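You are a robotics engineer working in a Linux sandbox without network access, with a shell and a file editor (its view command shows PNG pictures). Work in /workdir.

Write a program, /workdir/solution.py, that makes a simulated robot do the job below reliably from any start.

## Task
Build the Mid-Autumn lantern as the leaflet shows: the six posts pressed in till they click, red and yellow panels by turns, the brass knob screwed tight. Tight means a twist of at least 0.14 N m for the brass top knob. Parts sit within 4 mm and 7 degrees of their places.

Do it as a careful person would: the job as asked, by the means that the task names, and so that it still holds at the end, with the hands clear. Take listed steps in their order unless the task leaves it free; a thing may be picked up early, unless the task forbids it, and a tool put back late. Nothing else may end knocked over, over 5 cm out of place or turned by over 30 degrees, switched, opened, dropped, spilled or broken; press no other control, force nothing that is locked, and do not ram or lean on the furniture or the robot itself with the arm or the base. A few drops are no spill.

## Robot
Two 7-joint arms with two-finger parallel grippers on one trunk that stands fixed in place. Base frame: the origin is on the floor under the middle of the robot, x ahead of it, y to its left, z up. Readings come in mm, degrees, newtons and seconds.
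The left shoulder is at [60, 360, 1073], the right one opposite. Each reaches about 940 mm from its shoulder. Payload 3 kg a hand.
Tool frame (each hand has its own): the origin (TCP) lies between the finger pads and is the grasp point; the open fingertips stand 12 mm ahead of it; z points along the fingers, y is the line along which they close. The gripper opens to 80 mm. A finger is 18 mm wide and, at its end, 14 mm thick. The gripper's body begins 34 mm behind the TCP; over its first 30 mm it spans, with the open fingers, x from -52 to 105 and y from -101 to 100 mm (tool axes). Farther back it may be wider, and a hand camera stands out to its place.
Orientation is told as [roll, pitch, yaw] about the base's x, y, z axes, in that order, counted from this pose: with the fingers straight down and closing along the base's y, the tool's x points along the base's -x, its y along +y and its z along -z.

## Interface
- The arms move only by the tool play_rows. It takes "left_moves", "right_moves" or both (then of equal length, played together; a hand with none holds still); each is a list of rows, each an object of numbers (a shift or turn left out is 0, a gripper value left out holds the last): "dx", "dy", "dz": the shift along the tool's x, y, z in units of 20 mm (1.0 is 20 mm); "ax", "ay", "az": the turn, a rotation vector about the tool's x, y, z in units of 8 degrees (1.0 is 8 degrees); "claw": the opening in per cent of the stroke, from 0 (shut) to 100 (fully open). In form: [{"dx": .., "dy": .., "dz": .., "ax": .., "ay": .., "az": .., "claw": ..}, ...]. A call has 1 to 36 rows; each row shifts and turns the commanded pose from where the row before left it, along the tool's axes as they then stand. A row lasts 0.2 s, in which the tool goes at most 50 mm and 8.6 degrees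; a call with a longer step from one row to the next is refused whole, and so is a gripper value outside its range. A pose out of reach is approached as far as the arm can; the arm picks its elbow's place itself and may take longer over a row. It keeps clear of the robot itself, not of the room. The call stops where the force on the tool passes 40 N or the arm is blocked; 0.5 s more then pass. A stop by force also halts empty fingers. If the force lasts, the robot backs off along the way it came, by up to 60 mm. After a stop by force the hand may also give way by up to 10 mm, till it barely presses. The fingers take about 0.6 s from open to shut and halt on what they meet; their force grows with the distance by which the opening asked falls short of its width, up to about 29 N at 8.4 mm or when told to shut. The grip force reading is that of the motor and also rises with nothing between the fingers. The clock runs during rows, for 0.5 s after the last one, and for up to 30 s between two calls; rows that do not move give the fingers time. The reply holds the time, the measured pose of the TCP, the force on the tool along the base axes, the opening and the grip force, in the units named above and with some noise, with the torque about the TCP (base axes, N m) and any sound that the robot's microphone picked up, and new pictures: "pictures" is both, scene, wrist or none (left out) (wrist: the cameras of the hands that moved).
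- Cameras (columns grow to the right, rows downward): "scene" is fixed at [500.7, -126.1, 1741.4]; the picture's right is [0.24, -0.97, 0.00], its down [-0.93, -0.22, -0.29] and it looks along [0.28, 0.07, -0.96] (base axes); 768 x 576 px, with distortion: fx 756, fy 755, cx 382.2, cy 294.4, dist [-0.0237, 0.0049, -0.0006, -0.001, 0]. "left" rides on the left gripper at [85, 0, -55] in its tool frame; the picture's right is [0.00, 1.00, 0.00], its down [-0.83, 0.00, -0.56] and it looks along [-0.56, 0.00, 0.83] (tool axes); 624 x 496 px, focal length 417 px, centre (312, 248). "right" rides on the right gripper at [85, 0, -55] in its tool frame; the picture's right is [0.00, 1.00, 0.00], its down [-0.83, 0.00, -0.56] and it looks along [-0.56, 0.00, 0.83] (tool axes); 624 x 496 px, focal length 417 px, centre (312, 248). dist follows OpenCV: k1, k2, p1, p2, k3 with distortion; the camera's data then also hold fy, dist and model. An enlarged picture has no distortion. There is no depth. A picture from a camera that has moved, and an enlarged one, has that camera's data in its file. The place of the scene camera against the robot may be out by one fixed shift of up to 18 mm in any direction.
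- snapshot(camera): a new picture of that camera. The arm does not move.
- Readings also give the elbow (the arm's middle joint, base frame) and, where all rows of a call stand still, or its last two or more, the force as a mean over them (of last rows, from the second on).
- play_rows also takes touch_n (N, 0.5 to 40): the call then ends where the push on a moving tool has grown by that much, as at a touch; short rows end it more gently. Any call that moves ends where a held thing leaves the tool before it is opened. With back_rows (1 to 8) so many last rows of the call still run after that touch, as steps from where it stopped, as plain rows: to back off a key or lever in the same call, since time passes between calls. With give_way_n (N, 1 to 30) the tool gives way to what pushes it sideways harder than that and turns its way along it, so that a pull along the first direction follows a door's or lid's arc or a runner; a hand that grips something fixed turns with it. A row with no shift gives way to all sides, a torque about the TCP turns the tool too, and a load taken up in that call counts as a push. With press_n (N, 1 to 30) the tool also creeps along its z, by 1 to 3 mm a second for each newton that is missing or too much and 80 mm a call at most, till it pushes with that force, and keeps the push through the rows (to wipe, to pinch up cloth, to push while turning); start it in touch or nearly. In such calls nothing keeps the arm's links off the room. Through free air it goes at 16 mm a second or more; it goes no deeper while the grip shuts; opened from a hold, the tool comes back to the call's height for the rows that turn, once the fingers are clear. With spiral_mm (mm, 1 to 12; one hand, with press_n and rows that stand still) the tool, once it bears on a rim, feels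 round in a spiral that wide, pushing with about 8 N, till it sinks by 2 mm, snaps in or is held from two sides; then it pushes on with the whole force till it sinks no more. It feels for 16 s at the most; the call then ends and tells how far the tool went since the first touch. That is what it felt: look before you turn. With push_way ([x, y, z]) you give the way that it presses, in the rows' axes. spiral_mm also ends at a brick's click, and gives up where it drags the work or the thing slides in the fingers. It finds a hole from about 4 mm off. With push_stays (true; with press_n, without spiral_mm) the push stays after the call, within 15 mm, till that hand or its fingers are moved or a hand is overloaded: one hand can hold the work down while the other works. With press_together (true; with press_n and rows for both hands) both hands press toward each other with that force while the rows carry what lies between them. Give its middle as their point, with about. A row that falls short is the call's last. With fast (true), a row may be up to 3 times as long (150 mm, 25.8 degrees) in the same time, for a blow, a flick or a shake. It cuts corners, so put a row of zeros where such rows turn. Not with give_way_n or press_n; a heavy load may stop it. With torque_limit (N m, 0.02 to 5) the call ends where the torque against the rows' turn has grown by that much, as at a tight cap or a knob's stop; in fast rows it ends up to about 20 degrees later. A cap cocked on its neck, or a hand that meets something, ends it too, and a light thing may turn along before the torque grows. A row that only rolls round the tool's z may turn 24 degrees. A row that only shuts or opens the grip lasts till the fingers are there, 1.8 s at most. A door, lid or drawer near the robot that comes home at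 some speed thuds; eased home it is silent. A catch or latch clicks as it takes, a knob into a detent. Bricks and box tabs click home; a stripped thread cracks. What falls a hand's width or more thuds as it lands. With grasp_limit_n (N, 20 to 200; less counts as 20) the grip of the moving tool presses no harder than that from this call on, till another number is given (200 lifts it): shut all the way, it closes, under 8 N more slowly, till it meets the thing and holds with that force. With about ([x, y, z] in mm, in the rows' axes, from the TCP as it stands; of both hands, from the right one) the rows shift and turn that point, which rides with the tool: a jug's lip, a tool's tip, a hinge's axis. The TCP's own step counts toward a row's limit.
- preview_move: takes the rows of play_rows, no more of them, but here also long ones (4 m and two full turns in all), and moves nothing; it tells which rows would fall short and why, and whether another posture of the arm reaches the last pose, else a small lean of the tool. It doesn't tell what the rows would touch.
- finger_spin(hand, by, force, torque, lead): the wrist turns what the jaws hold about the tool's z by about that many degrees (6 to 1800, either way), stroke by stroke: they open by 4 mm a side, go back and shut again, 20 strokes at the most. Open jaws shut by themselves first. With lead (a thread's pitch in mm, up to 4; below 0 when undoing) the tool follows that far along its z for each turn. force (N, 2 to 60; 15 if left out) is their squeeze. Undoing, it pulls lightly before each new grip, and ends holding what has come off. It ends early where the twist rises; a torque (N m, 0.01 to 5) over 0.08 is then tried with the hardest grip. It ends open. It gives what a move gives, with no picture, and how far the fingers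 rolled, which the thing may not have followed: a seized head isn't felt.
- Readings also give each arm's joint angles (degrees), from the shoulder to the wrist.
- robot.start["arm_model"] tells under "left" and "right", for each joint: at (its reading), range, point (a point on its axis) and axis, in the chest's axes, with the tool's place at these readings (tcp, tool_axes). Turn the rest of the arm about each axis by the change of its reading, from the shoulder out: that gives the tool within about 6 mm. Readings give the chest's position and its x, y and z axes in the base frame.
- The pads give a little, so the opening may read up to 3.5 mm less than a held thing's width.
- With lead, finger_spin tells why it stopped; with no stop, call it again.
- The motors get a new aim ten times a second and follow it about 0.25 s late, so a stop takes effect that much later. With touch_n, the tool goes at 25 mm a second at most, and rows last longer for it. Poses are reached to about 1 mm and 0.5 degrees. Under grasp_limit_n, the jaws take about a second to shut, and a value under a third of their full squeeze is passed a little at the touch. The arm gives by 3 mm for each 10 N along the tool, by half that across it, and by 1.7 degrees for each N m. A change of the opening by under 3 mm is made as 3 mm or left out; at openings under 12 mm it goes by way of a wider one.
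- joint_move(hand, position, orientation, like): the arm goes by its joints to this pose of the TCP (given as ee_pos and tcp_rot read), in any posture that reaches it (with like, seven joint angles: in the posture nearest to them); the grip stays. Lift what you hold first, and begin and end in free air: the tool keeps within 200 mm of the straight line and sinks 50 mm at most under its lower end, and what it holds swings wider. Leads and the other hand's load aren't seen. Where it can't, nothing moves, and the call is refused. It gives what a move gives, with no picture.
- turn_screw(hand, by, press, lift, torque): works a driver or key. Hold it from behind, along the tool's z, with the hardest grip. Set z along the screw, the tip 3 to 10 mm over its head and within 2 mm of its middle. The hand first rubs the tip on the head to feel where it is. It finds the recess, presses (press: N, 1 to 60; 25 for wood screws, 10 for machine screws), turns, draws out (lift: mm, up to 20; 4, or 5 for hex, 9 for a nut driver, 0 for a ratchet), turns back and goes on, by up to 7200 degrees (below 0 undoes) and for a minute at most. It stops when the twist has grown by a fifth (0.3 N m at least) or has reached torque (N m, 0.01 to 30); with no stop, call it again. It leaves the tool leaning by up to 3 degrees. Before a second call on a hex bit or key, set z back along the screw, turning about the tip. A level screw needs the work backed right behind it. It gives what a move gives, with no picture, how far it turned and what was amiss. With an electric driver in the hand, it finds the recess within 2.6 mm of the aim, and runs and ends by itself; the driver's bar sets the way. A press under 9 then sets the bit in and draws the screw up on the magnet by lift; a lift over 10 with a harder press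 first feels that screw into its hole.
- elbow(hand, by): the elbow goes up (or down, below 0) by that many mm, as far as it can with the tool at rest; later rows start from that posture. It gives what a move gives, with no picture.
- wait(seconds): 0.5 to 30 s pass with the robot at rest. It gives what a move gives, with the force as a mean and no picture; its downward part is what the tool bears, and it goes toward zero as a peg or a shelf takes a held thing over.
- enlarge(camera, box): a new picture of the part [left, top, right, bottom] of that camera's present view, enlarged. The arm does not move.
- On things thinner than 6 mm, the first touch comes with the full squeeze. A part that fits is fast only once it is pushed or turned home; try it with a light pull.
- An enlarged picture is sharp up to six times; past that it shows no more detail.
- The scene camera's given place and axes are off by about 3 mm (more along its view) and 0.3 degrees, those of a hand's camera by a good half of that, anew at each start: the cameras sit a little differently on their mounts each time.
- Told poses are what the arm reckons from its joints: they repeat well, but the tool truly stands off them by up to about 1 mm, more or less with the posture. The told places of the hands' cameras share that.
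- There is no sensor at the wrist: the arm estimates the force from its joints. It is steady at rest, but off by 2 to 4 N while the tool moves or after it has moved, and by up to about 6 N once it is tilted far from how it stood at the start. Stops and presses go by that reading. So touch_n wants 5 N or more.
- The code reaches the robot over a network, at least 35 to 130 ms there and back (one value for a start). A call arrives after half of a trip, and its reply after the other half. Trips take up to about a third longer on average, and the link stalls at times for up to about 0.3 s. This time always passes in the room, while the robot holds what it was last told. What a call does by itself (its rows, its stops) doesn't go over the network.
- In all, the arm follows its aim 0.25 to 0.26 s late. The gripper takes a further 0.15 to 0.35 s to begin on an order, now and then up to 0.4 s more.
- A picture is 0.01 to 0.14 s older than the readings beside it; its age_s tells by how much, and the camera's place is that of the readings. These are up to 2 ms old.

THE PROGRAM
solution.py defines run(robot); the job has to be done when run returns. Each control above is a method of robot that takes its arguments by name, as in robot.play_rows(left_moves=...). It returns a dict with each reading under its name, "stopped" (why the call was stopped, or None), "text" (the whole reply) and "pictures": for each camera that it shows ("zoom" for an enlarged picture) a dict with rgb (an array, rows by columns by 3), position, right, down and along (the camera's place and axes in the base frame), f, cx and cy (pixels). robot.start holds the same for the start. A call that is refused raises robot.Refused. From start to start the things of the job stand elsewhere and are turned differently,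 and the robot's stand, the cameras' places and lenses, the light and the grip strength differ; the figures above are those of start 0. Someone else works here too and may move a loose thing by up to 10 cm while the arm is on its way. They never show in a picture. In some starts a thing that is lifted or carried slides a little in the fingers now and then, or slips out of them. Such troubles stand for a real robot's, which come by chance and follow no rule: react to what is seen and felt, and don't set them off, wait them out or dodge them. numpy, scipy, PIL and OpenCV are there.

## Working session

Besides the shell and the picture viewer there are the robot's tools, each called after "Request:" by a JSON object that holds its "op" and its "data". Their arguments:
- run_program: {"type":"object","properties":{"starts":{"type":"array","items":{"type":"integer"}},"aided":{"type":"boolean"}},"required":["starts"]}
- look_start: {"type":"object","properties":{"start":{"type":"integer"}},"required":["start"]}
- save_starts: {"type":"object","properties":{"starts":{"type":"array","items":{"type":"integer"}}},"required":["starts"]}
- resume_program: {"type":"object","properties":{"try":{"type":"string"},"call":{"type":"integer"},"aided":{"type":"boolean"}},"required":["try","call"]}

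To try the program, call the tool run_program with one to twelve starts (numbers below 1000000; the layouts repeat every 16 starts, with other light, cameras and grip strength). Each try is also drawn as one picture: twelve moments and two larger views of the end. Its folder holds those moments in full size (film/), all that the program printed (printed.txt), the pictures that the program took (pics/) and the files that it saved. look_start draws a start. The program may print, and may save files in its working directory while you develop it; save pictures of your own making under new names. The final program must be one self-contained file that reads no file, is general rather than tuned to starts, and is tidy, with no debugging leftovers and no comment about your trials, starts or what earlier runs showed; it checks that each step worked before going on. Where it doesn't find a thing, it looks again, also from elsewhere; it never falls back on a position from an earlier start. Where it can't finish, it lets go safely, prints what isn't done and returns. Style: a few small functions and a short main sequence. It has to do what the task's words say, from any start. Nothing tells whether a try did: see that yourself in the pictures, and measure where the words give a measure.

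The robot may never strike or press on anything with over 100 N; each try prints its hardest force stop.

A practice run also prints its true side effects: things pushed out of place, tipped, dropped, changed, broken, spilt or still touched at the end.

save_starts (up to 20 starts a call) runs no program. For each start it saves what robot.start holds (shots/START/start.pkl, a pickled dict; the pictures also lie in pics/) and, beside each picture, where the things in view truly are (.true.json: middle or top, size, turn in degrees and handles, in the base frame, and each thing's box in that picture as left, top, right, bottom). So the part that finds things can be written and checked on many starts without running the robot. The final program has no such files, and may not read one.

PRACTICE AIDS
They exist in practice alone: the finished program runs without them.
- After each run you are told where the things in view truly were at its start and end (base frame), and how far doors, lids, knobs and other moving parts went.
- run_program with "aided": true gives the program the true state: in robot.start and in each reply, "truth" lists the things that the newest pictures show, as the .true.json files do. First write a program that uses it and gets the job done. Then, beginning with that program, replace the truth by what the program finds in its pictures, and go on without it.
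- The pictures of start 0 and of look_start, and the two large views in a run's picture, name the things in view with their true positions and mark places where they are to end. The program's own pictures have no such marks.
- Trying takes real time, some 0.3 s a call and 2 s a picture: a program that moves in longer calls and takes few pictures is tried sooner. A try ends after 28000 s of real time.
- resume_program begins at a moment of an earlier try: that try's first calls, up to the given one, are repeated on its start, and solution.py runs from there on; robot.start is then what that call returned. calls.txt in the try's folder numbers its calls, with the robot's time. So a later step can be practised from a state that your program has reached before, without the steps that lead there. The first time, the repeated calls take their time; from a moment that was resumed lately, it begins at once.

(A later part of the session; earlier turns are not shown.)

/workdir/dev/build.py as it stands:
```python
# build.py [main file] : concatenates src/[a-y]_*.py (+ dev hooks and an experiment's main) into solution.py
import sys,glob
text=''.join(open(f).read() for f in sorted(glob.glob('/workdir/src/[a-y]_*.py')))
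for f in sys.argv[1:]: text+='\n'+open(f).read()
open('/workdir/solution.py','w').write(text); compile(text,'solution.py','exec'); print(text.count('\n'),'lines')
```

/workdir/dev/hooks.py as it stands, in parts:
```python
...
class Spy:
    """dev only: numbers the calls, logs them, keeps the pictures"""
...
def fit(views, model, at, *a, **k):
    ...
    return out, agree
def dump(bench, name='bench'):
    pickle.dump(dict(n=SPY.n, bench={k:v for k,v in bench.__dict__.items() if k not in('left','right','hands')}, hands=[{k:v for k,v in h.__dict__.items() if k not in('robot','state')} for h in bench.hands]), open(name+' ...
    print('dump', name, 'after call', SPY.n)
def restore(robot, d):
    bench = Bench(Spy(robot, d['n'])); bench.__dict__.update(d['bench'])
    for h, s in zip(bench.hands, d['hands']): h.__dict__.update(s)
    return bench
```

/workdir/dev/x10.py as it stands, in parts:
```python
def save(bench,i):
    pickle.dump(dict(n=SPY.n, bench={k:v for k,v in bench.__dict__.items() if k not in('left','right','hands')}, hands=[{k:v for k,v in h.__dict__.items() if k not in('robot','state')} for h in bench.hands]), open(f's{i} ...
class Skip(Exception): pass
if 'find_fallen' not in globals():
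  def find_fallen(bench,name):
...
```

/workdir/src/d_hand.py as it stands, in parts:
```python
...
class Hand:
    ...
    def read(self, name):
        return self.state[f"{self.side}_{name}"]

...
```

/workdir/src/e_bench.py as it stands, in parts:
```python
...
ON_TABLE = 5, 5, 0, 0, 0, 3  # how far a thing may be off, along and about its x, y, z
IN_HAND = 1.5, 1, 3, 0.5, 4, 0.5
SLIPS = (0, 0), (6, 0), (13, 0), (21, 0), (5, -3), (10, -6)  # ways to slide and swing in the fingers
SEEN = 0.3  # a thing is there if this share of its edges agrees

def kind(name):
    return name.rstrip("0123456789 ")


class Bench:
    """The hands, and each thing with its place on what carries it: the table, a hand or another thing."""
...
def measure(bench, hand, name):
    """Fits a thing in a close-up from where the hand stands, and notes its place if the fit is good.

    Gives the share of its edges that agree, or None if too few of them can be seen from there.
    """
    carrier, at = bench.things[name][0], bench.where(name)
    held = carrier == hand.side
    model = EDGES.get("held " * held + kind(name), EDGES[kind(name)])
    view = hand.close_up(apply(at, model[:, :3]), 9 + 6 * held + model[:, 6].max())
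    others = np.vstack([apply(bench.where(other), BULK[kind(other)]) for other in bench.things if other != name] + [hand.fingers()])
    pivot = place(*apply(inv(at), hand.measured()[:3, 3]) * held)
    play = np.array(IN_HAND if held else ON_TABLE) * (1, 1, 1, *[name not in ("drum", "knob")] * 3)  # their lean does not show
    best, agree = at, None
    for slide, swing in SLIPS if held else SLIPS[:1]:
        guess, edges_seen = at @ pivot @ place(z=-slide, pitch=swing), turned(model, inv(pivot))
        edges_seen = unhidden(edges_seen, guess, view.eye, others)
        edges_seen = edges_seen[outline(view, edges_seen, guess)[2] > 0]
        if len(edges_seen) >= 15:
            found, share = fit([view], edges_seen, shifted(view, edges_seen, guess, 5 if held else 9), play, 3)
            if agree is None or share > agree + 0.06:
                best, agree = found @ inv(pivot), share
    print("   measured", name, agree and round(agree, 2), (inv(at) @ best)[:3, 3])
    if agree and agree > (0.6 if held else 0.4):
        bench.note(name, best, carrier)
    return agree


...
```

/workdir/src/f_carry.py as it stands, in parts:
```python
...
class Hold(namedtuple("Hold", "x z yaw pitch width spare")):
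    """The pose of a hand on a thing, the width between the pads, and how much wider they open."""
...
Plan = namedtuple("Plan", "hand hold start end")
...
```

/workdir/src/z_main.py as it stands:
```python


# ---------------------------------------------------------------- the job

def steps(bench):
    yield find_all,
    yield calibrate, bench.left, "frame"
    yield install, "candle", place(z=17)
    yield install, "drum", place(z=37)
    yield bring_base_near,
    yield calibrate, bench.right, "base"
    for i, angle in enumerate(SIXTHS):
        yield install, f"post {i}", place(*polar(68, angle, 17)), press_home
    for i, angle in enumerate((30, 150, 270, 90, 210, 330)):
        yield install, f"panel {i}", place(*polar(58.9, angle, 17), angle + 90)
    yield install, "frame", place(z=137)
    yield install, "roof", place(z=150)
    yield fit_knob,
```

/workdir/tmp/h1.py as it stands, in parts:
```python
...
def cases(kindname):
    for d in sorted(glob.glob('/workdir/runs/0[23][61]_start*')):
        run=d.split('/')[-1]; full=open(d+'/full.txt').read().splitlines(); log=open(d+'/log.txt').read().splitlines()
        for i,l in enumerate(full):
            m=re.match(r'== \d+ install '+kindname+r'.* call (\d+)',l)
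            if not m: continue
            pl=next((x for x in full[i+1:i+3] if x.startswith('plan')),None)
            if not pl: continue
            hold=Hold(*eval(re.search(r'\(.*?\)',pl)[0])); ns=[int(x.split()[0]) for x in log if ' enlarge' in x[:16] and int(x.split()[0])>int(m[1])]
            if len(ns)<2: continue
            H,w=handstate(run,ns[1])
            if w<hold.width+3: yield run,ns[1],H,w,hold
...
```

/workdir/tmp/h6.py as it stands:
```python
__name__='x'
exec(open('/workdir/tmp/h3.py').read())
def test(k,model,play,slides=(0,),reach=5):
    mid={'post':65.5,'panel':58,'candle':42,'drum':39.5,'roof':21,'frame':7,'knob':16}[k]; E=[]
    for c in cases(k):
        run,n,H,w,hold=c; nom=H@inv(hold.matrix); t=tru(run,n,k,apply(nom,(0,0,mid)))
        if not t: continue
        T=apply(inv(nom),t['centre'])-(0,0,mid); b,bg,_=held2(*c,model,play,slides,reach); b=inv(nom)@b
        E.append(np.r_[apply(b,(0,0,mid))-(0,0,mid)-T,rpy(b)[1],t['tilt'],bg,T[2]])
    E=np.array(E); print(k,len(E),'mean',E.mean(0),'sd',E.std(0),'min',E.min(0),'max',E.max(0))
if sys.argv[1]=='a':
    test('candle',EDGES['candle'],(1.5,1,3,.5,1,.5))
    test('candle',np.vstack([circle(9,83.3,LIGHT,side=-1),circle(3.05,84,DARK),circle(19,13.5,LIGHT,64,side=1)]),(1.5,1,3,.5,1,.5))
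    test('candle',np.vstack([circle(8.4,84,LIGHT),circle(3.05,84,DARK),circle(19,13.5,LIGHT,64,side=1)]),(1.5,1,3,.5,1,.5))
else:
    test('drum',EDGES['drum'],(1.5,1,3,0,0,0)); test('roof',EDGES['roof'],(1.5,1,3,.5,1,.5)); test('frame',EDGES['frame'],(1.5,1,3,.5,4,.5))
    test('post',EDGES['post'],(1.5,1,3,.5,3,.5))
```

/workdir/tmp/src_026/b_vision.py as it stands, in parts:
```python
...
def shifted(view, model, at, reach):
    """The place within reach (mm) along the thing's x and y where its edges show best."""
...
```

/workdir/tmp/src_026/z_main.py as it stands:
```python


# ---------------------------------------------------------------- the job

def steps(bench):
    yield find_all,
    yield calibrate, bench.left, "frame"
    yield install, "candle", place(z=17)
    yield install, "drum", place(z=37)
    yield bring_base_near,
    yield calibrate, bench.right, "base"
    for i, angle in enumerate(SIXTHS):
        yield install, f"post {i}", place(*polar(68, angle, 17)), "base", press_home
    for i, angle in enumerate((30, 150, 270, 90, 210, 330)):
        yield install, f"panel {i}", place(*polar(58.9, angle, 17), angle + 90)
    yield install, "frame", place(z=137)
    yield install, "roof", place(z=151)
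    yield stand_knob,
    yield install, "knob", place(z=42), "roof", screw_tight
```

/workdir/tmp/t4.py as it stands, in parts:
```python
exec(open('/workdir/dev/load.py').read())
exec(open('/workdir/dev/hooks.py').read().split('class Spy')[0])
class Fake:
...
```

```bash
cd /workdir && cat tmp/h3.py; ls runs | tr '\n' ' '; sed -i "s#sorted(glob.glob('/workdir/runs/0\[23\]\[61\]_start\*'))#sorted(glob.glob('/workdir/runs/026_start*')+glob.glob('/workdir/runs/031_start*'))#" tmp/h1.py; export OMP_NUM_THREADS=1 OPENBLAS_NUM_THREADS=1; (timeout 500 python tmp/h6.py a > tmp/o_a.txt 2>&1 &) ; timeout 500 python tmp/h6.py b; sleep 5; cat tmp/o_a.txt
```

```text
exec(open('/workdir/tmp/h1.py').read())
import time
def tru(run,n,key,near):
    for l in open(f'/workdir/runs/{run}/truth.txt'):
        if l.startswith(f'{n} '):
            c=[t for t in eval(l.split(' ',1)[1]) if key in t['name']]
            if c:
                t=min(c,key=lambda t:norm(t['centre']-near))
                if norm(t['centre']-near)<30: return t
def held2(run,n,H,w,hold,model,play,slides,reach=4):
    v=view(run,n); best=None; piv=place(hold.x,0,hold.z)
    for s in slides:
        at=H@inv(hold.matrix)@place(z=-s); m=unhidden(model,at,v.eye,fingers_at(H,w)); m=m[outline(v,m,at)[2]>0]
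        if len(m)<15: continue
        m=turned(m,inv(piv)); at=at@piv
        out,ag=fit([v],m,shifted(v,m,at,reach) if reach else at,play,3)
        if best is None or ag>best[1]+0.03: best=out@inv(piv),ag,overlay(v,m,out)
    return best
if __name__=='__main__':
  k=sys.argv[1]; mid={'post':65.5,'panel':58,'candle':42,'drum':39.5,'roof':21,'frame':7,'knob':16}[k]
  model=EDGES.get('held '+k,EDGES[k]); E=[]
  for c in list(cases(k))[::int(sys.argv[2])]:
    run,n,H,w,hold=c; nom=H@inv(hold.matrix); t=tru(run,n,k,apply(nom,(0,0,mid)))
    if not t: continue
    T=apply(inv(nom),t['centre'])-(0,0,mid)
    a,ag,_=held(*c,model); t0=time.time(); b,bg,_=held2(*c,model,eval(sys.argv[3]),eval(sys.argv[4]),float(sys.argv[5])); b=inv(nom)@b
    ea,eb=apply(a,(0,0,mid))-(0,0,mid)-T,apply(b,(0,0,mid))-(0,0,mid)-T; E.append(np.r_[ea,eb])
    if abs(np.r_[ea,eb]).max()>2 or abs(T).max()>2: print(run[-2:],n,hold.pitch,'true',T.round(1),t['tilt'],'old',ea.round(1),round(ag,2),'new',eb.round(1),round(bg,2),'foot old/new',a[:3,3].round(1),b[:3,3].round(1))
  print(len(E),'mean',np.mean(E,0),'sd',np.std(E,0),time.time()-t0)
002_start0 003_start0 004_start0 005_start0 006_start0 007_start0 007_start1 007_start2 007_start3 007_start4 007_start5 007_start6 007_start7 008_start0 009_start0 010_start0 011_start0 012_start0 013_start0 014_start0 015_start0 016_start0 017_start0 018_start0 019_start0 020_start0 021_start0 022_start0 023_start10 023_start11 023_start12 023_start13 023_start14 023_start15 023_start8 023_start9 024_start14 025_start17 025_start19 025_start21 025_start26 026_start32 026_start34 026_start36 026_start38 026_start39 026_start40 026_start41 026_start43 026_start44 026_start45 026_start46 026_start47 027_start39 028_start39 029_start39 030_start39 031_start48 031_start49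 031_start50 031_start51 031_start52 031_start53 031_start54 031_start55 031_start56 031_start57 031_start58 031_start59 drum 10 mean [-0.16 -0.38  0.2   0.    0.8   0.98 -0.01] sd [1.46 0.66 1.94 0.   0.87 0.04 1.1 ] min [-3.68 -1.49 -5.25  0.    0.    0.85 -2.41] max [2.25 0.39 2.59 0.   3.   1.   1.3 ]
roof 4 mean [ 0.06 -0.45  0.08 -0.06  0.    0.9   0.33] sd [0.24 0.55 0.42 0.09 0.   0.05 0.97] min [-0.16 -1.19 -0.37 -0.19  0.    0.82 -0.3 ] max [0.47 0.34 0.75 0.05 0.   0.96 2.  ]
frame 5 mean [ 0.22 -0.29  0.54  0.13  0.    0.91 -0.51] sd [0.52 0.38 1.07 0.21 0.   0.02 0.7 ] min [-0.68 -0.75 -1.59 -0.18  0.    0.88 -1.62] max [0.94 0.34 1.3  0.36 0.   0.95 0.5 ]
post 35 mean [ 0.57 -0.02  0.29  0.49  0.06  0.87  0.35] sd [0.6  0.82 0.47 0.37 0.23 0.05 0.62] min [-0.27 -2.07 -0.74 -0.23  0.    0.76 -1.3 ] max [2.1  1.55 1.5  1.21 1.   0.95 1.5 ]
candle 23 mean [-0.1  -0.33 -0.6   0.09  0.26  0.8  -0.06] sd [0.91 0.81 2.33 0.31 0.44 0.05 0.81] min [-3.36 -2.63 -4.62 -0.43  0.    0.7  -1.7 ] max [1.75 1.1  2.09 0.98 1.   0.93 1.41]
candle 23 mean [ 0.25 -0.29 -4.42  0.66  0.26  0.78 -0.06] sd [0.92 0.79 2.12 0.36 0.44 0.09 0.81] min [-3.29 -2.53 -6.59 -0.19  0.    0.66 -1.7 ] max [2.02 1.21 0.89 1.3  1.   0.98 1.41]
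candle 23 mean [-0.1  -0.29 -0.85  0.22  0.26  0.75 -0.06] sd [1.05 0.8  2.69 0.45 0.44 0.09 0.81] min [-3.81 -2.59 -3.75 -0.67  0.    0.49 -1.7 ] max [1.81 1.17 5.93 0.93 1.   0.94 1.41]
```

```bash
cd /workdir && grep -n "IN_HAND" -r tmp/src_026 | head; grep -n -A22 "^def measure" tmp/src_026/e_bench.py; for s in 48 49 52 57; do echo == $s; grep -A14 "install candle" runs/031_start$s/full.txt | cut -c1-170; done
```

```text
tmp/src_026/e_bench.py:6:IN_HAND = 3, 1, 1.5, 0.5, 3, 0.5
tmp/src_026/e_bench.py:72:    play = np.array(IN_HAND if held else ON_TABLE) * (1, 1, 1, *[name != "drum"] * 3)  # its lean does not show
62:def measure(bench, hand, name):
63-    """Fits a thing in a close-up from where the hand stands. Gives its place and the share that agrees."""
64-    held = bench.things[name][0] == hand.side
65-    model = EDGES.get("held " * held + kind(name), EDGES[kind(name)])
66-    view = hand.close_up(apply(bench.where(name), model[:, :3]), 9 + model[:, 6].max())
67-    at, others = bench.where(name), [apply(bench.where(other), BULK[kind(other)]) for other in bench.things if other != name]
68-    model = unhidden(model, at, view.eye, np.vstack(others + [hand.fingers()]))
69-    model = model[outline(view, model, at)[2] > 0]
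70-    if len(model) < 15:
71-        return at, 0.0
72-    play = np.array(IN_HAND if held else ON_TABLE) * (1, 1, 1, *[name != "drum"] * 3)  # its lean does not show
73-    return fit([view], model, shifted(view, model, at, 6 if held else 9), play, 3)
74-
75-
76-def find_all(bench):
77-    views = bench.survey()
78-    for name in ("base", "frame", "roof", "drum", "candle", "post rack", "panel rack"):
79-        period, marks = MARKS[name]
80-        at, score = search(views, marks, period, WHOLE_TABLE)
81-        bench.note(name, at)
82-        print(name, at[:2, 3], score)
83-    at, score = max((search([v], MARKS["knob"][1], 1, WHOLE_TABLE) for v in views), key=lambda r: r[1])
84-    bench.note("lying knob", at)
== 48
== 2 install candle call 22 t 40.6 real 69
plan candle left (0, 79, 0, 45, 16, 20) [11.2, 8.5] [ 673.2  190.1  799.  -135.    45. ] [ 820.7  -41.2  841.  -199.1   45. ]
   measured candle 0.78 [-2.85 -0.58  0.  ]
picked candle 17.1 [ 0.48 -0.37  1.05]
   measured candle 0.81 [-16.75   0.04   1.17]
   measured base 1.0 [ 3.45 -1.38  0.  ]
   steered [0.06 0.15]
   short 162.78925476529867 [0.1, -1.8, 0.8]
   measured candle 0.78 [-4.3   1.17  1.21]
   measured base 0.96 [0.09 0.18 0.  ]
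   steered [0.08 0.07]
   short -0.5110607336736166 [-0.8, -0.6, 0.7]
   measured base 0.88 [ 6.53 -5.8   0.  ]
   measured candle 0.0 [3.25 2.2  0.  ]
TROUBLE install candle the candle is not where it should be call 56
"solution.py", line 1208, in save
    pickle.dump(dict(n=SPY.n, bench={k:v for k,v in bench.__dict__.items() if k not in('left','right','hands')}, hands=[{k:v for k,v in h.__dict__.items() if k not in('ro
    ~~~~~~~~~~~^^^^^^^^^^^^^^^^^^^^^^^^^^^^^^^^^^^^^^^^^^^^^^^^^^^^^^^^^^^^^^^^^^^^^^^^^^^^^^^^^^^^^^^^^^^^^^^^^^^^^^^^^^^^^^^^^^^^^^^^^^^^^^^^^^^^^^^^^^^^^^^^^^^^^^^^^^^
_pickle.PicklingError: Can't pickle <class '<run_path>.Hold'>: import of module '<run_path>' failed

== 49
== 2 install candle call 22 t 39.7 real 70
plan candle left (0, 79, 0, 45, 16, 20) [11.2, 8.6] [683.1 280.  799.   90.   45. ] [ 809.3  -40.   841.  -197.5   45. ]
   measured candle 0.78 [ 1.4  -2.63  0.  ]
picked candle 15.7 [ 0.71  0.97 -0.85]
   measured candle 0.85 [6.26 0.17 1.31]
   measured base 0.95 [ 3.24 -0.1   0.  ]
   steered [0.43 0.41]
   short 162.3683757934026 [-1.7, -3.8, 0.1]
   measured candle 0.79 [-13.23   0.55  -1.69]
   measured base 0.97 [0.13 0.11 0.  ]
   steered [ 0.19 -0.39]
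   short 160.23471208933415 [1.5, -2.8, 0.1]
   measured candle 0.87 [ 7.5  -0.63  4.07]
   measured base 0.98 [ 0.04 -0.07  0.  ]
   steered [-0.31  0.16]
== 52
== 2 install candle call 22 t 38.2 real 66
plan candle left (0, 79, 0, 45, 16, 20) [11.2, 8.7] [ 780.   384.9  799.  -120.    45. ] [ 813.1  -23.8  841.  -197.3   45. ]
   measured candle 0.78 [-0.26  2.69  0.  ]
picked candle 17.2 [ 0.54 -0.14 -0.03]
   measured candle 0.83 [-8.29  0.26 -1.39]
   measured base 0.97 [1.42 0.32 0.  ]
   steered [-0.47  0.33]
   short 160.83969443614274 [-1.2, -0.5, 1.9]
   measured candle 0.85 [ 7.94 -0.49 -1.82]
   measured base 0.97 [0.26 0.02 0.  ]
   steered [0.4  0.56]
   short 0.7338515453483296 [-1.3, 0.2, 1.7]
   measured base 0.98 [-0.54 -0.13  0.  ]
   measured candle 0.77 [ 0.09 -0.7   0.  ]
== 3 install drum call 56 t 91.5 real 188
== 57
== 2 install candle call 22 t 38.9 real 69
plan candle left (0, 79, 0, 45, 16, 20) [11.2, 8.6] [695.6 317.5 799.   90.   45. ] [ 820.   -20.6  841.  -193.1   45. ]
   measured candle 0.81 [-1.46  2.06  0.  ]
picked candle 15.7 [ 0.32 -0.04 -0.67]
   measured candle 0.89 [-7.53  0.13 -1.78]
   measured base 0.97 [ 0.34 -0.27  0.  ]
   steered [-0.02 -0.43]
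   short 160.18531949263354 [-2.1, 0.0, -1.2]
   measured candle 0.82 [-11.73  -0.33   4.17]
   measured base 0.96 [0.02 0.33 0.  ]
   steered [0.2  0.01]
   short 0.17063577253702533 [-1.5, -0.5, -1.5]
   measured base 0.9 [ 9.13 -4.59  0.  ]
   measured candle 0.15 [9.38 2.53 0.  ]
TROUBLE install candle the candle is not where it should be call 58
"solution.py", line 1208, in save
    pickle.dump(dict(n=SPY.n, bench={k:v for k,v in bench.__dict__.items() if k not in('left','right','hands')}, hands=[{k:v for k,v in h.__dict__.items() if k not in('ro
    ~~~~~~~~~~~^^^^^^^^^^^^^^^^^^^^^^^^^^^^^^^^^^^^^^^^^^^^^^^^^^^^^^^^^^^^^^^^^^^^^^^^^^^^^^^^^^^^^^^^^^^^^^^^^^^^^^^^^^^^^^^^^^^^^^^^^^^^^^^^^^^^^^^^^^^^^^^^^^^^^^^^^^^
_pickle.PicklingError: Can't pickle <class '<run_path>.Hold'>: import of module '<run_path>' failed
```

```bash
cd /workdir && python - <<'E'
import re
p='src/e_bench.py'; s=open(p).read()
s=s.replace('''IN_HAND = 1.5, 1, 3, 0.5, 4, 0.5
SLIPS = (0, 0), (6, 0), (13, 0), (21, 0), (5, -3), (10, -6)  # ways to slide and swing in the fingers
''','''IN_HAND = {"candle": (1.5, 1, 1.5, 0.5, 1, 0.5), "drum": (1.5, 1, 1.5, 0, 0, 0), "post": (1.5, 1, 3, 0.5, 3, 0.5),
           "panel": (1.5, 1, 3, 0.5, 5, 0.5), "frame": (1.5, 1, 2, 0.5, 4, 0.5), "roof": (1.5, 1, 2, 0.5, 1, 0.5),
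           "knob": (1.5, 1, 3, 0, 0, 0)}
SLIPS = {"post": [(7, 0), (14, 0), (21, 0)], "panel": [(5, -3), (10, -6)], "knob": [(6, 0)]}  # slide and swing
''')
s=s.replace('''    play = np.array(IN_HAND if held else ON_TABLE) * (1, 1, 1, *[name not in ("drum", "knob")] * 3)  # their lean does not show
    best, agree = at, None
    for slide, swing in SLIPS if held else SLIPS[:1]:
''','''    best, agree = at, None
    for slide, swing in [(0, 0)] + SLIPS.get(kind(name), []) * held:
''')
s=s.replace('''        if len(edges_seen) >= 15:
            found, share = fit([view], edges_seen, shifted(view, edges_seen, guess, 5 if held else 9), play, 3)
''','''        if len(edges_seen) >= 15 and (agree or 0) < 0.8:
            guess = shifted(view, edges_seen, guess, 5 if held else 9)
            found, share = fit([view], edges_seen, guess, IN_HAND[kind(name)] if held else ON_TABLE, 3)
''')
open(p,'w').write(s)
p='dev/hooks.py'; s=open(p).read()
i=s.index('def dump(')
s=s[:i]+'''def dump(bench, name='bench'):
    d={k:v for k,v in bench.__dict__.items() if k not in('left','right','hands')}
    d['holds_tried']=[tuple(h) for h in d['holds_tried']]
    if d['last_pick']:
        r,c=d['last_pick']; d['last_pick']=(r.hand.side,tuple(r.hold),r.start,r.end),c
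    pickle.dump(dict(n=SPY.n, bench=d, hands=[{k:v for k,v in h.__dict__.items() if k not in('robot','state')} for h in bench.hands]), open(name+'.pkl','wb'))
def restore(robot, d):
    bench = Bench(Spy(robot, d['n'])); bench.__dict__.update(d['bench'])
    for h, s in zip(bench.hands, d['hands']): h.__dict__.update(s)
    bench.holds_tried=[Hold(*h) for h in bench.holds_tried]
    if bench.last_pick:
        (side,hold,a,b),c=bench.last_pick; bench.last_pick=Plan(getattr(bench,side),Hold(*hold),a,b),c
    return bench
'''
open(p,'w').write(s)
p='dev/x10.py'; s=open(p).read()
i=s.index('class Skip')
s="def save(bench,i):\n    try: dump(bench,f's{i}')\n    except Exception as e: print('save failed',repr(e))\n"+s[i:]
open(p,'w').write(s)
E
grep -n -A28 "^def measure" src/e_bench.py; cat dev/x11.py
```

```text
80:def measure(bench, hand, name):
81-    """Fits a thing in a close-up from where the hand stands, and notes its place if the fit is good.
82-
83-    Gives the share of its edges that agree, or None if too few of them can be seen from there.
84-    """
85-    carrier, at = bench.things[name][0], bench.where(name)
86-    held = carrier == hand.side
87-    model = EDGES.get("held " * held + kind(name), EDGES[kind(name)])
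88-    view = hand.close_up(apply(at, model[:, :3]), 9 + 6 * held + model[:, 6].max())
89-    others = np.vstack([apply(bench.where(other), BULK[kind(other)]) for other in bench.things if other != name] + [hand.fingers()])
90-    pivot = place(*apply(inv(at), hand.measured()[:3, 3]) * held)
91-    best, agree = at, None
92-    for slide, swing in [(0, 0)] + SLIPS.get(kind(name), []) * held:
93-        guess, edges_seen = at @ pivot @ place(z=-slide, pitch=swing), turned(model, inv(pivot))
94-        edges_seen = unhidden(edges_seen, guess, view.eye, others)
95-        edges_seen = edges_seen[outline(view, edges_seen, guess)[2] > 0]
96-        if len(edges_seen) >= 15 and (agree or 0) < 0.8:
97-            guess = shifted(view, edges_seen, guess, 5 if held else 9)
98-            found, share = fit([view], edges_seen, guess, IN_HAND[kind(name)] if held else ON_TABLE, 3)
99-            if agree is None or share > agree + 0.06:
100-                best, agree = found @ inv(pivot), share
101-    print("   measured", name, agree and round(agree, 2), (inv(at) @ best)[:3, 3])
102-    if agree and agree > (0.6 if held else 0.4):
103-        bench.note(name, best, carrier)
104-    return agree
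105-
106-
107-def confirm(bench, hand, name, least=SEEN):
108-    agree = measure(bench, hand, name)
def base(robot):
    r=robot.snapshot(camera='left')
    t={t['name'][-4:]:t for t in r['truth']}
    return t['base']['centre'][:2],t['base']['yaw'],t['knob']['yaw'],wrap(t['knob']['yaw']-t['base']['yaw'])
def run(robot):
    robot=Spy(robot,655); h=Hand(robot,'left')
    h.play([{'az':3}]*3+[{}]); h.grip(29); print(base(robot))
    for mm in (0,0,0,0,0,0,0,2,2,2,4,4,4,6,6,6,8,8,8,11,11):
        h.grip(0)
        if mm: h.play([{'dz':mm/40},{'dz':mm/40},{}])
        f0,t0=h.read('wrist_force')[2],h.read('wrist_torque')[2]
        h.play([{'az':1}]*3); f1,t1,z=h.read('wrist_force')[2],h.read('wrist_torque')[2],h.read('ee_pos')[2]
        h.grip(29); f2,t2=h.read('wrist_force')[2],h.read('wrist_torque')[2]
        print(mm,'F %.1f %.1f'%(f0-f2,f1-f2),'T before %.2f opened %.2f'%(t1-t0,t1-t2),z,base(robot),h.heard)
        h.play([{'dz':-mm/20},{'az':-3},{}])
```

```bash
cd /workdir && python dev/build.py dev/hooks.py src/z_main.py dev/x10.py && python - <<'E'
import runpy,numpy as np,os,pickle
os.chdir('/workdir/tmp')
g=runpy.run_path('/workdir/solution.py')
class R:
    Refused=Exception
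    start={f'{s}_{k}':v for s,y in(('left',450),('right',-450)) for k,v in(('ee_pos',[480,y,1080]),('tcp_rot',[0,0,0]),('gripper_width',80),('joint angles',[0]*7))}
G=g['run'].__globals__
b=g['Bench'](g['Spy'](R())); h=g['HOLDS']['post'][0]; b.holds_tried=[h]; b.last_pick=g['Plan'](b.left,h,np.zeros(5),np.zeros(5)),'post rack'
g['save'](b,'x'); print(g['restore'](R(),pickle.load(open('sx.pkl','rb'))).last_pick)
E
```

```text
1248 lines
save failed TypeError("'int' object is not iterable")
Traceback (most recent call last):
  File "<stdin>", line 9, in <module>
FileNotFoundError: [Errno 2] No such file or directory: 'sx.pkl'
```

```bash
cd /workdir && python - <<'E'
import runpy,numpy as np,os,pickle
os.chdir('/workdir/tmp')
g={'__name__':'<run_path>'}; exec(open('/workdir/solution.py').read(),g)
class R:
    Refused=Exception
    start={f'{s}_{k}':v for s,y in(('left',450),('right',-450)) for k,v in(('ee_pos',[480,y,1080]),('tcp_rot',[0,0,0]),('gripper_width',80),('joint angles',[0]*7))}
b=g['Bench'](g['Spy'](R())); h=g['HOLDS']['post'][1][0]; b.holds_tried=[h]; b.last_pick=g['Plan'](b.left,h,np.zeros(5),np.zeros(5)),'post rack'
g['save'](b,'x'); print(g['restore'](R(),pickle.load(open('sx.pkl','rb'))).last_pick)
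E
wc -l solution.py
```

```text
(Plan(hand=<<run_path>.Hand object at 0x7f1e2dca4e10>, hold=Hold(x=0, z=111, yaw=0, pitch=0, width=12, spare=14), start=array([0., 0., 0., 0., 0.]), end=array([0., 0., 0., 0., 0.])), 'post rack')
1248 solution.py
```

Request:
{"op": "run_program", "data": {"starts": [60,61,62,63,64,65,66,67], "aided": true}}

```text
start 60: the program ran to its end; ended at 158 s after 95 calls; force stops 0; side effects: none; picture: runs/032_start60/film.png
truly, at the start (base frame, mm): lantern base middle [797.0, 20.0, 822.0], turned -89.0 degrees; red silk panel middle [601.0, -121.0, 790.0], turned -2.0 degrees; yellow silk panel middle [597.0, -233.0, 790.0], turned -2.0 degrees; red silk panel middle [600.0, -157.0, 790.0], turned -2.0 degrees; shadow drum middle [628.0, 359.0, 759.0], turned 5.0 degrees; yellow silk panel middle [595.0, -271.0, 790.0], turned -2.0 degrees; red silk panel middle [599.0, -195.0, 790.0], turned -2.0 degrees; yellow silk panel middle [594.0, -311.0, 790.0], turned -2.0 degrees; green lantern roof middle [805.0, 245.0, 741.0], turned -90.0 degrees; electric candle middle [784.0, 406.0, 762.0], turned 96.0 degrees; six-sided top frame middle [626.0, 141.0, 727.0], turned -97.0 degrees; bamboo post middle [747.0, -154.0, 797.0], turned 9.0 degrees; bamboo post middle [753.0, -195.0, 797.0], turned 9.0 degrees; bamboo post middle [759.0, -237.0, 797.0], turned 9.0 degrees; bamboo post middle [766.0, -278.0, 797.0], turned 9.0 degrees; bamboo post middle [772.0, -320.0, 797.0], turned 9.0 degrees
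truly, at the end (base frame, mm): lantern base middle [797.0, 20.0, 822.0], turned -89.0 degrees; red silk panel middle [601.0, -121.0, 790.0], turned -2.0 degrees; yellow silk panel middle [597.0, -233.0, 790.0], turned -2.0 degrees; red silk panel middle [600.0, -157.0, 790.0], turned -2.0 degrees; shadow drum middle [628.0, 359.0, 759.0], turned 5.0 degrees; yellow silk panel middle [595.0, -271.0, 790.0], turned -2.0 degrees; red silk panel middle [599.0, -195.0, 790.0], turned -2.0 degrees; yellow silk panel middle [594.0, -311.0, 790.0], turned -2.0 degrees; green lantern roof middle [805.0, 245.0, 741.0], turned -90.0 degrees; electric candle middle [784.0, 406.0, 762.0], turned 96.0 degrees; six-sided top frame middle [626.0, 141.0, 727.0], turned -97.0 degrees; bamboo post middle [747.0, -154.0, 797.0], turned 9.0 degrees; bamboo post middle [753.0, -195.0, 797.0], turned 9.0 degrees; bamboo post middle [759.0, -237.0, 797.0], turned 9.0 degrees; bamboo post middle [766.0, -278.0, 797.0], turned 9.0 degrees; bamboo post middle [772.0, -320.0, 797.0], turned 9.0 degrees
TROUBLE install candle there is no way to carry it call 22
TROUBLE install candle there is no way to carry it call 36
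TROUBLE install candle there is no way to carry it call 50
TROUBLE install candle there is no way to carry it call 64
TROUBLE install candle there is no way to carry it call 78
TROUBLE install candle there is no way to carry it call 92
STOP gave up

start 61: the program ran to its end; ended at 1199 s after 679 calls; force stops 0; side effects: none; picture: runs/032_start61/film.png
truly, at the start (base frame, mm): lantern base middle [819.0, -35.0, 822.0], turned -88.0 degrees; red silk panel middle [658.0, -117.0, 790.0], turned 3.0 degrees; yellow silk panel middle [664.0, -229.0, 790.0], turned 3.0 degrees; red silk panel middle [660.0, -153.0, 790.0], turned 3.0 degrees; shadow drum middle [723.0, 336.0, 759.0], turned 1.0 degrees; yellow silk panel middle [665.0, -267.0, 790.0], turned 3.0 degrees; red silk panel middle [662.0, -191.0, 790.0], turned 3.0 degrees; yellow silk panel middle [667.0, -307.0, 790.0], turned 3.0 degrees; green lantern roof middle [805.0, 195.0, 741.0], turned -90.0 degrees; electric candle middle [668.0, 238.0, 762.0], turned -3.0 degrees; six-sided top frame middle [637.0, 107.0, 727.0], turned -98.0 degrees; bamboo post middle [768.0, -162.0, 797.0], turned 1.0 degrees; bamboo post middle [769.0, -204.0, 797.0], turned 1.0 degrees; bamboo post middle [769.0, -246.0, 797.0], turned 1.0 degrees; bamboo post middle [770.0, -288.0, 797.0], turned 1.0 degrees; bamboo post middle [771.0, -330.0, 797.0], turned 1.0 degrees
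truly, at the end (base frame, mm): lantern base middle [637.0, 5.0, 822.0], turned 171.0 degrees; red silk panel middle [686.0, -34.0, 794.0], turned -129.0 degrees; yellow silk panel middle [629.0, -50.0, 794.0], turned -9.0 degrees; red silk panel middle [578.0, -18.0, 794.0], turned -69.0 degrees; shadow drum middle [637.0, 5.0, 797.0], turned -173.0 degrees; yellow silk panel middle [594.0, 39.0, 794.0], turned -129.0 degrees; red silk panel middle [645.0, 66.0, 794.0], turned -9.0 degrees; green lantern roof middle [637.0, 5.0, 891.0], turned 161.0 degrees; six-sided top frame middle [636.0, 5.0, 863.0], turned 111.0 degrees; bamboo post middle [594.0, -49.0, 802.0], turned -70.0 degrees; bamboo post middle [713.0, -122.0, 726.0], turned 9.0 degrees; bamboo post middle [662.0, -59.0, 802.0], turned -40.0 degrees; toffee middle [612.0, -540.0, 728.0], turned -90.0 degrees; black lead middle [632.0, 512.0, 723.0]; nougat middle [696.0, -540.0, 728.0], turned -90.0 degrees; black plug middle [721.0, 466.0, 726.0], turned -90.0 degrees
TROUBLE install post 1 the right arm did not get there: stopped in row 10 (right hand): the held thing left the tool; the c call 168
SKIP install post 1
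done

start 62: the program ran to its end; ended at 1272 s after 696 calls; force stops 0; side effects: none; picture: runs/032_start62/film.png
truly, at the start (base frame, mm): lantern base middle [802.0, -133.0, 822.0], turned -77.0 degrees; red silk panel middle [647.0, -321.0, 790.0], turned 24.0 degrees; yellow silk panel middle [692.0, -423.0, 790.0], turned 24.0 degrees; red silk panel middle [661.0, -353.0, 790.0], turned 24.0 degrees; shadow drum middle [717.0, 260.0, 759.0], turned -53.0 degrees; yellow silk panel middle [708.0, -457.0, 790.0], turned 24.0 degrees; red silk panel middle [677.0, -388.0, 790.0], turned 24.0 degrees; yellow silk panel middle [724.0, -494.0, 790.0], turned 24.0 degrees; green lantern roof middle [794.0, 113.0, 741.0], turned -89.0 degrees; electric candle middle [603.0, 127.0, 762.0], turned -150.0 degrees; six-sided top frame middle [617.0, -48.0, 727.0], turned 86.0 degrees; bamboo post middle [834.0, -278.0, 797.0], turned -1.0 degrees; bamboo post middle [834.0, -320.0, 797.0], turned -1.0 degrees; bamboo post middle [833.0, -362.0, 797.0], turned -1.0 degrees; bamboo post middle [832.0, -404.0, 797.0], turned -1.0 degrees; bamboo post middle [832.0, -446.0, 797.0], turned -1.0 degrees
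truly, at the end (base frame, mm): lantern base middle [629.0, -103.0, 822.0], turned -118.0 degrees; red silk panel middle [676.0, -73.0, 794.0], turned -58.0 degrees; yellow silk panel middle [577.0, -136.0, 794.0], turned -58.0 degrees; red silk panel middle [632.0, -158.0, 794.0], turned 2.0 degrees; shadow drum middle [629.0, -103.0, 797.0], turned 153.0 degrees; yellow silk panel middle [678.0, -128.0, 794.0], turned 62.0 degrees; yellow silk panel middle [627.0, -47.0, 794.0], turned 2.0 degrees; green lantern roof middle [629.0, -102.0, 891.0], turned -123.0 degrees; electric candle middle [629.0, -103.0, 778.0], turned -101.0 degrees; six-sided top frame middle [629.0, -103.0, 863.0], turned -118.0 degrees; bamboo post middle [666.0, -160.0, 802.0], turned -28.0 degrees; bamboo post middle [598.0, -163.0, 802.0], turned 3.0 degrees; bamboo post middle [561.0, -105.0, 802.0], turned 2.0 degrees; bamboo post middle [661.0, -42.0, 802.0], turned 18.0 degrees; bamboo post middle [697.0, -100.0, 802.0], turned -148.0 degrees; brass top knob middle [629.0, -103.0, 928.0], turned 136.0 degrees
TROUBLE install roof the left arm did not get there: stopped in row 5 (left hand): the held thing left the tool; the comm call 484
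TROUBLE fit_knob it is not between the fingers call 563
done

start 63: the program ran to its end; ended at 353 s after 174 calls; force stops 0; side effects: none; picture: runs/032_start63/film.png
truly, at the start (base frame, mm): lantern base middle [792.0, -46.0, 822.0], turned -85.0 degrees; red silk panel middle [684.0, -181.0, 790.0], turned -11.0 degrees; yellow silk panel middle [662.0, -290.0, 790.0], turned -11.0 degrees; red silk panel middle [677.0, -216.0, 790.0], turned -11.0 degrees; shadow drum middle [701.0, 400.0, 759.0], turned 46.0 degrees; yellow silk panel middle [655.0, -328.0, 790.0], turned -11.0 degrees; red silk panel middle [670.0, -253.0, 790.0], turned -11.0 degrees; yellow silk panel middle [647.0, -367.0, 790.0], turned -11.0 degrees; green lantern roof middle [805.0, 195.0, 741.0], turned -90.0 degrees; electric candle middle [593.0, 334.0, 762.0], turned -112.0 degrees; six-sided top frame middle [608.0, 165.0, 727.0], turned -165.0 degrees; bamboo post middle [848.0, -177.0, 797.0], turned 5.0 degrees; bamboo post middle [851.0, -218.0, 797.0], turned 5.0 degrees; bamboo post middle [855.0, -260.0, 797.0], turned 5.0 degrees; bamboo post middle [858.0, -302.0, 797.0], turned 5.0 degrees; bamboo post middle [862.0, -344.0, 797.0], turned 5.0 degrees
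truly, at the end (base frame, mm): lantern base middle [792.0, -47.0, 822.0], turned -85.0 degrees; red silk panel middle [684.0, -181.0, 790.0], turned -11.0 degrees; yellow silk panel middle [662.0, -290.0, 790.0], turned -11.0 degrees; red silk panel middle [677.0, -216.0, 790.0], turned -11.0 degrees; shadow drum middle [792.0, -47.0, 797.0], turned -39.0 degrees; yellow silk panel middle [655.0, -328.0, 790.0], turned -11.0 degrees; red silk panel middle [670.0, -253.0, 790.0], turned -11.0 degrees; yellow silk panel middle [647.0, -367.0, 790.0], turned -11.0 degrees; green lantern roof middle [805.0, 195.0, 741.0], turned -90.0 degrees; electric candle middle [791.0, -46.0, 778.0], turned -11.0 degrees; six-sided top frame middle [609.0, 158.0, 727.0], turned -166.0 degrees; bamboo post middle [848.0, -177.0, 797.0], turned 5.0 degrees; bamboo post middle [851.0, -218.0, 797.0], turned 5.0 degrees; bamboo post middle [855.0, -260.0, 797.0], turned 5.0 degrees; bamboo post middle [858.0, -302.0, 797.0], turned 5.0 degrees; bamboo post middle [862.0, -344.0, 797.0], turned 5.0 degrees
TROUBLE bring_base_near the left arm did not get there: stopped in row 19 (left hand): the held thing left the tool; the com call 82
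TROUBLE bring_base_near the knob is not where it was call 101
TROUBLE bring_base_near the knob is not where it was call 118
TROUBLE bring_base_near the knob is not where it was call 136
TROUBLE bring_base_near the knob is not where it was call 154
TROUBLE bring_base_near the knob is not where it was call 171
STOP gave up

start 64: the program ran to its end; ended at 455 s after 231 calls; force stops 0; side effects: none; picture: runs/032_start64/film.png
truly, at the start (base frame, mm): lantern base middle [824.0, -41.0, 822.0], turned -94.0 degrees; red silk panel middle [626.0, -97.0, 790.0], turned 9.0 degrees; yellow silk panel middle [644.0, -207.0, 790.0], turned 9.0 degrees; red silk panel middle [632.0, -132.0, 790.0], turned 9.0 degrees; shadow drum middle [664.0, 267.0, 759.0], turned 13.0 degrees; yellow silk panel middle [650.0, -244.0, 790.0], turned 9.0 degrees; red silk panel middle [638.0, -169.0, 790.0], turned 9.0 degrees; yellow silk panel middle [657.0, -284.0, 790.0], turned 9.0 degrees; green lantern roof middle [805.0, 195.0, 741.0], turned -90.0 degrees; electric candle middle [674.0, 192.0, 762.0], turned 8.0 degrees; six-sided top frame middle [655.0, 75.0, 727.0], turned -90.0 degrees; bamboo post middle [755.0, -202.0, 797.0], turned 3.0 degrees; bamboo post middle [757.0, -244.0, 797.0], turned 3.0 degrees; bamboo post middle [759.0, -286.0, 797.0], turned 3.0 degrees; bamboo post middle [761.0, -328.0, 797.0], turned 3.0 degrees; bamboo post middle [763.0, -370.0, 797.0], turned 3.0 degrees
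truly, at the end (base frame, mm): lantern base middle [637.0, 29.0, 822.0], turned -55.0 degrees; red silk panel middle [626.0, -97.0, 790.0], turned 9.0 degrees; yellow silk panel middle [644.0, -207.0, 790.0], turned 9.0 degrees; red silk panel middle [632.0, -132.0, 790.0], turned 9.0 degrees; shadow drum middle [638.0, 28.0, 797.0], turned 139.0 degrees; yellow silk panel middle [650.0, -245.0, 790.0], turned 9.0 degrees; red silk panel middle [638.0, -170.0, 790.0], turned 9.0 degrees; yellow silk panel middle [657.0, -284.0, 790.0], turned 9.0 degrees; green lantern roof middle [805.0, 195.0, 741.0], turned -90.0 degrees; six-sided top frame middle [630.0, 209.0, 727.0], turned -90.0 degrees; bamboo post middle [755.0, -202.0, 797.0], turned 3.0 degrees; bamboo post middle [757.0, -244.0, 797.0], turned 3.0 degrees; bamboo post middle [759.0, -286.0, 797.0], turned 3.0 degrees; bamboo post middle [761.0, -328.0, 797.0], turned 3.0 degrees; bamboo post middle [763.0, -370.0, 797.0], turned 3.0 degrees; bamboo post middle [765.0, -412.0, 797.0], turned 3.0 degrees
TROUBLE calibrate base the base is not where it should be call 105
TROUBLE calibrate base the base is not where it should be call 129
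TROUBLE calibrate base the base is not where it should be call 155
TROUBLE calibrate base the base is not where it should be call 178
TROUBLE calibrate base the base is not where it should be call 202
TROUBLE calibrate base the base is not where it should be call 228
STOP gave up

start 65: the program ran to its end; ended at 3053 s after 1838 calls; force stops 1, the hardest at 40 N; side effects: none; picture: runs/032_start65/film.png
truly, at the start (base frame, mm): lantern base middle [814.0, -40.0, 822.0], turned -92.0 degrees; red silk panel middle [684.0, -170.0, 790.0], turned 6.0 degrees; yellow silk panel middle [696.0, -281.0, 790.0], turned 6.0 degrees; red silk panel middle [688.0, -205.0, 790.0], turned 6.0 degrees; shadow drum middle [609.0, 240.0, 759.0], turned 25.0 degrees; yellow silk panel middle [700.0, -319.0, 790.0], turned 6.0 degrees; red silk panel middle [692.0, -243.0, 790.0], turned 6.0 degrees; yellow silk panel middle [704.0, -359.0, 790.0], turned 6.0 degrees; green lantern roof middle [805.0, 195.0, 741.0], turned -90.0 degrees; electric candle middle [686.0, 281.0, 762.0], turned 160.0 degrees; six-sided top frame middle [632.0, 75.0, 727.0], turned -88.0 degrees; bamboo post middle [851.0, -194.0, 797.0], turned -4.0 degrees; bamboo post middle [848.0, -236.0, 797.0], turned -4.0 degrees; bamboo post middle [844.0, -277.0, 797.0], turned -4.0 degrees; bamboo post middle [841.0, -319.0, 797.0], turned -4.0 degrees; bamboo post middle [838.0, -361.0, 797.0], turned -4.0 degrees
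truly, at the end (base frame, mm): lantern base middle [641.0, -55.0, 822.0], turned 86.0 degrees; red silk panel middle [608.0, -107.0, 794.0], turned 146.0 degrees; yellow silk panel middle [586.0, -52.0, 794.0], turned -94.0 degrees; red silk panel middle [704.0, -58.0, 794.0], turned -94.0 degrees; shadow drum middle [641.0, -55.0, 797.0], turned -48.0 degrees; red silk panel middle [616.0, -6.0, 794.0], turned -154.0 degrees; yellow silk panel middle [670.0, -110.0, 794.0], turned -154.0 degrees; green lantern roof middle [641.0, -55.0, 891.0], turned 33.0 degrees; six-sided top frame middle [642.0, -55.0, 863.0], turned 26.0 degrees; bamboo post middle [580.0, -85.0, 802.0], turned 115.0 degrees; bamboo post middle [637.0, -123.0, 802.0], turned 136.0 degrees; bamboo post middle [698.0, -92.0, 802.0], turned 177.0 degrees; bamboo post middle [702.0, -25.0, 801.0], turned -93.0 degrees; bamboo post middle [585.0, -17.0, 802.0], turned 177.0 degrees; brass top knob middle [641.0, -55.0, 928.0], turned 17.0 degrees; toffee middle [612.0, -540.0, 728.0], turned -90.0 degrees
TROUBLE install roof it does not go into its place call 544
TROUBLE install roof it does not go into its place call 634
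TROUBLE fit_knob the knob does not get tight call 1028
TROUBLE fit_knob the knob does not get tight call 1331
TROUBLE fit_knob the knob does not get tight call 1635
done

start 66: the program ran to its end; ended at 1149 s after 651 calls; force stops 0; side effects: none; picture: runs/032_start66/film.png
truly, at the start (base frame, mm): lantern base middle [812.0, -80.0, 822.0], turned -90.0 degrees; red silk panel middle [676.0, -186.0, 790.0], turned -21.0 degrees; yellow silk panel middle [635.0, -290.0, 790.0], turned -21.0 degrees; red silk panel middle [663.0, -219.0, 790.0], turned -21.0 degrees; shadow drum middle [757.0, 324.0, 759.0], turned -176.0 degrees; yellow silk panel middle [621.0, -325.0, 790.0], turned -21.0 degrees; red silk panel middle [649.0, -254.0, 790.0], turned -21.0 degrees; yellow silk panel middle [606.0, -363.0, 790.0], turned -21.0 degrees; green lantern roof middle [805.0, 145.0, 741.0], turned -90.0 degrees; electric candle middle [680.0, 253.0, 762.0], turned -50.0 degrees; six-sided top frame middle [616.0, 107.0, 727.0], turned -159.0 degrees; bamboo post middle [870.0, -220.0, 797.0], turned -6.0 degrees; bamboo post middle [866.0, -262.0, 797.0], turned -6.0 degrees; bamboo post middle [861.0, -304.0, 797.0], turned -6.0 degrees; bamboo post middle [857.0, -345.0, 797.0], turned -6.0 degrees; bamboo post middle [853.0, -387.0, 797.0], turned -6.0 degrees
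truly, at the end (base frame, mm): lantern base middle [632.0, -53.0, 822.0], turned -142.0 degrees; red silk panel middle [686.0, -46.0, 794.0], turned 98.0 degrees; red silk panel middle [608.0, -111.0, 794.0], turned 158.0 degrees; shadow drum middle [632.0, -54.0, 797.0], turned 55.0 degrees; yellow silk panel middle [670.0, -102.0, 794.0], turned -142.0 degrees; green lantern roof middle [631.0, -54.0, 891.0], turned -151.0 degrees; electric candle middle [631.0, -54.0, 778.0], turned -6.0 degrees; six-sided top frame middle [632.0, -53.0, 863.0], turned -82.0 degrees; bamboo post middle [695.0, -79.0, 802.0], turned -126.0 degrees; bamboo post middle [685.0, -12.0, 802.0], turned -82.0 degrees; bamboo post middle [641.0, -121.0, 802.0], turned -52.0 degrees; brass top knob middle [632.0, -53.0, 928.0], turned -33.0 degrees; black lead middle [632.0, 462.0, 723.0]; toffee middle [612.0, -590.0, 728.0], turned -90.0 degrees; panel rack middle [639.0, -275.0, 736.0], turned -113.0 degrees; black plug middle [721.0, 416.0, 726.0], turned -90.0 degrees
done

start 67: the program ran to its end; ended at 1055 s after 609 calls; force stops 0; side effects: none; picture: runs/032_start67/film.png
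truly, at the start (base frame, mm): lantern base middle [817.0, -45.0, 822.0], turned -87.0 degrees; red silk panel middle [727.0, -219.0, 790.0], turned -19.0 degrees; yellow silk panel middle [690.0, -325.0, 790.0], turned -19.0 degrees; red silk panel middle [715.0, -253.0, 790.0], turned -19.0 degrees; shadow drum middle [672.0, 384.0, 759.0], turned 96.0 degrees; yellow silk panel middle [678.0, -361.0, 790.0], turned -19.0 degrees; red silk panel middle [703.0, -289.0, 790.0], turned -19.0 degrees; yellow silk panel middle [665.0, -399.0, 790.0], turned -19.0 degrees; green lantern roof middle [805.0, 195.0, 741.0], turned -90.0 degrees; electric candle middle [596.0, 238.0, 762.0], turned -6.0 degrees; six-sided top frame middle [640.0, 90.0, 727.0], turned -80.0 degrees; bamboo post middle [863.0, -194.0, 797.0], turned -14.0 degrees; bamboo post middle [853.0, -235.0, 797.0], turned -14.0 degrees; bamboo post middle [842.0, -275.0, 797.0], turned -14.0 degrees; bamboo post middle [832.0, -316.0, 797.0], turned -14.0 degrees; bamboo post middle [822.0, -357.0, 797.0], turned -14.0 degrees
truly, at the end (base frame, mm): lantern base middle [633.0, -102.0, 822.0], turned 51.0 degrees; red silk panel middle [582.0, -122.0, 794.0], turned 111.0 degrees; yellow silk panel middle [624.0, -164.0, 794.0], turned 171.0 degrees; shadow drum middle [634.0, -102.0, 797.0], turned 146.0 degrees; green lantern roof middle [633.0, -102.0, 891.0], turned 18.0 degrees; electric candle middle [634.0, -102.0, 778.0], turned -106.0 degrees; six-sided top frame middle [633.0, -103.0, 863.0], turned 51.0 degrees; bamboo post middle [566.0, -92.0, 802.0], turned 66.0 degrees; bamboo post middle [591.0, -155.0, 802.0], turned 171.0 degrees; bamboo post middle [658.0, -166.0, 802.0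], turned 141.0 degrees; brass top knob middle [633.0, -102.0, 928.0], turned 45.0 degrees; toffee middle [612.0, -540.0, 728.0], turned -90.0 degrees; black lead middle [632.0, 512.0, 723.0]; nougat middle [696.0, -540.0, 728.0], turned -90.0 degrees; black plug middle [721.0, 466.0, 726.0], turned -90.0 degrees; panel rack middle [697.0, -306.0, 736.0], turned -109.0 degrees
done
```

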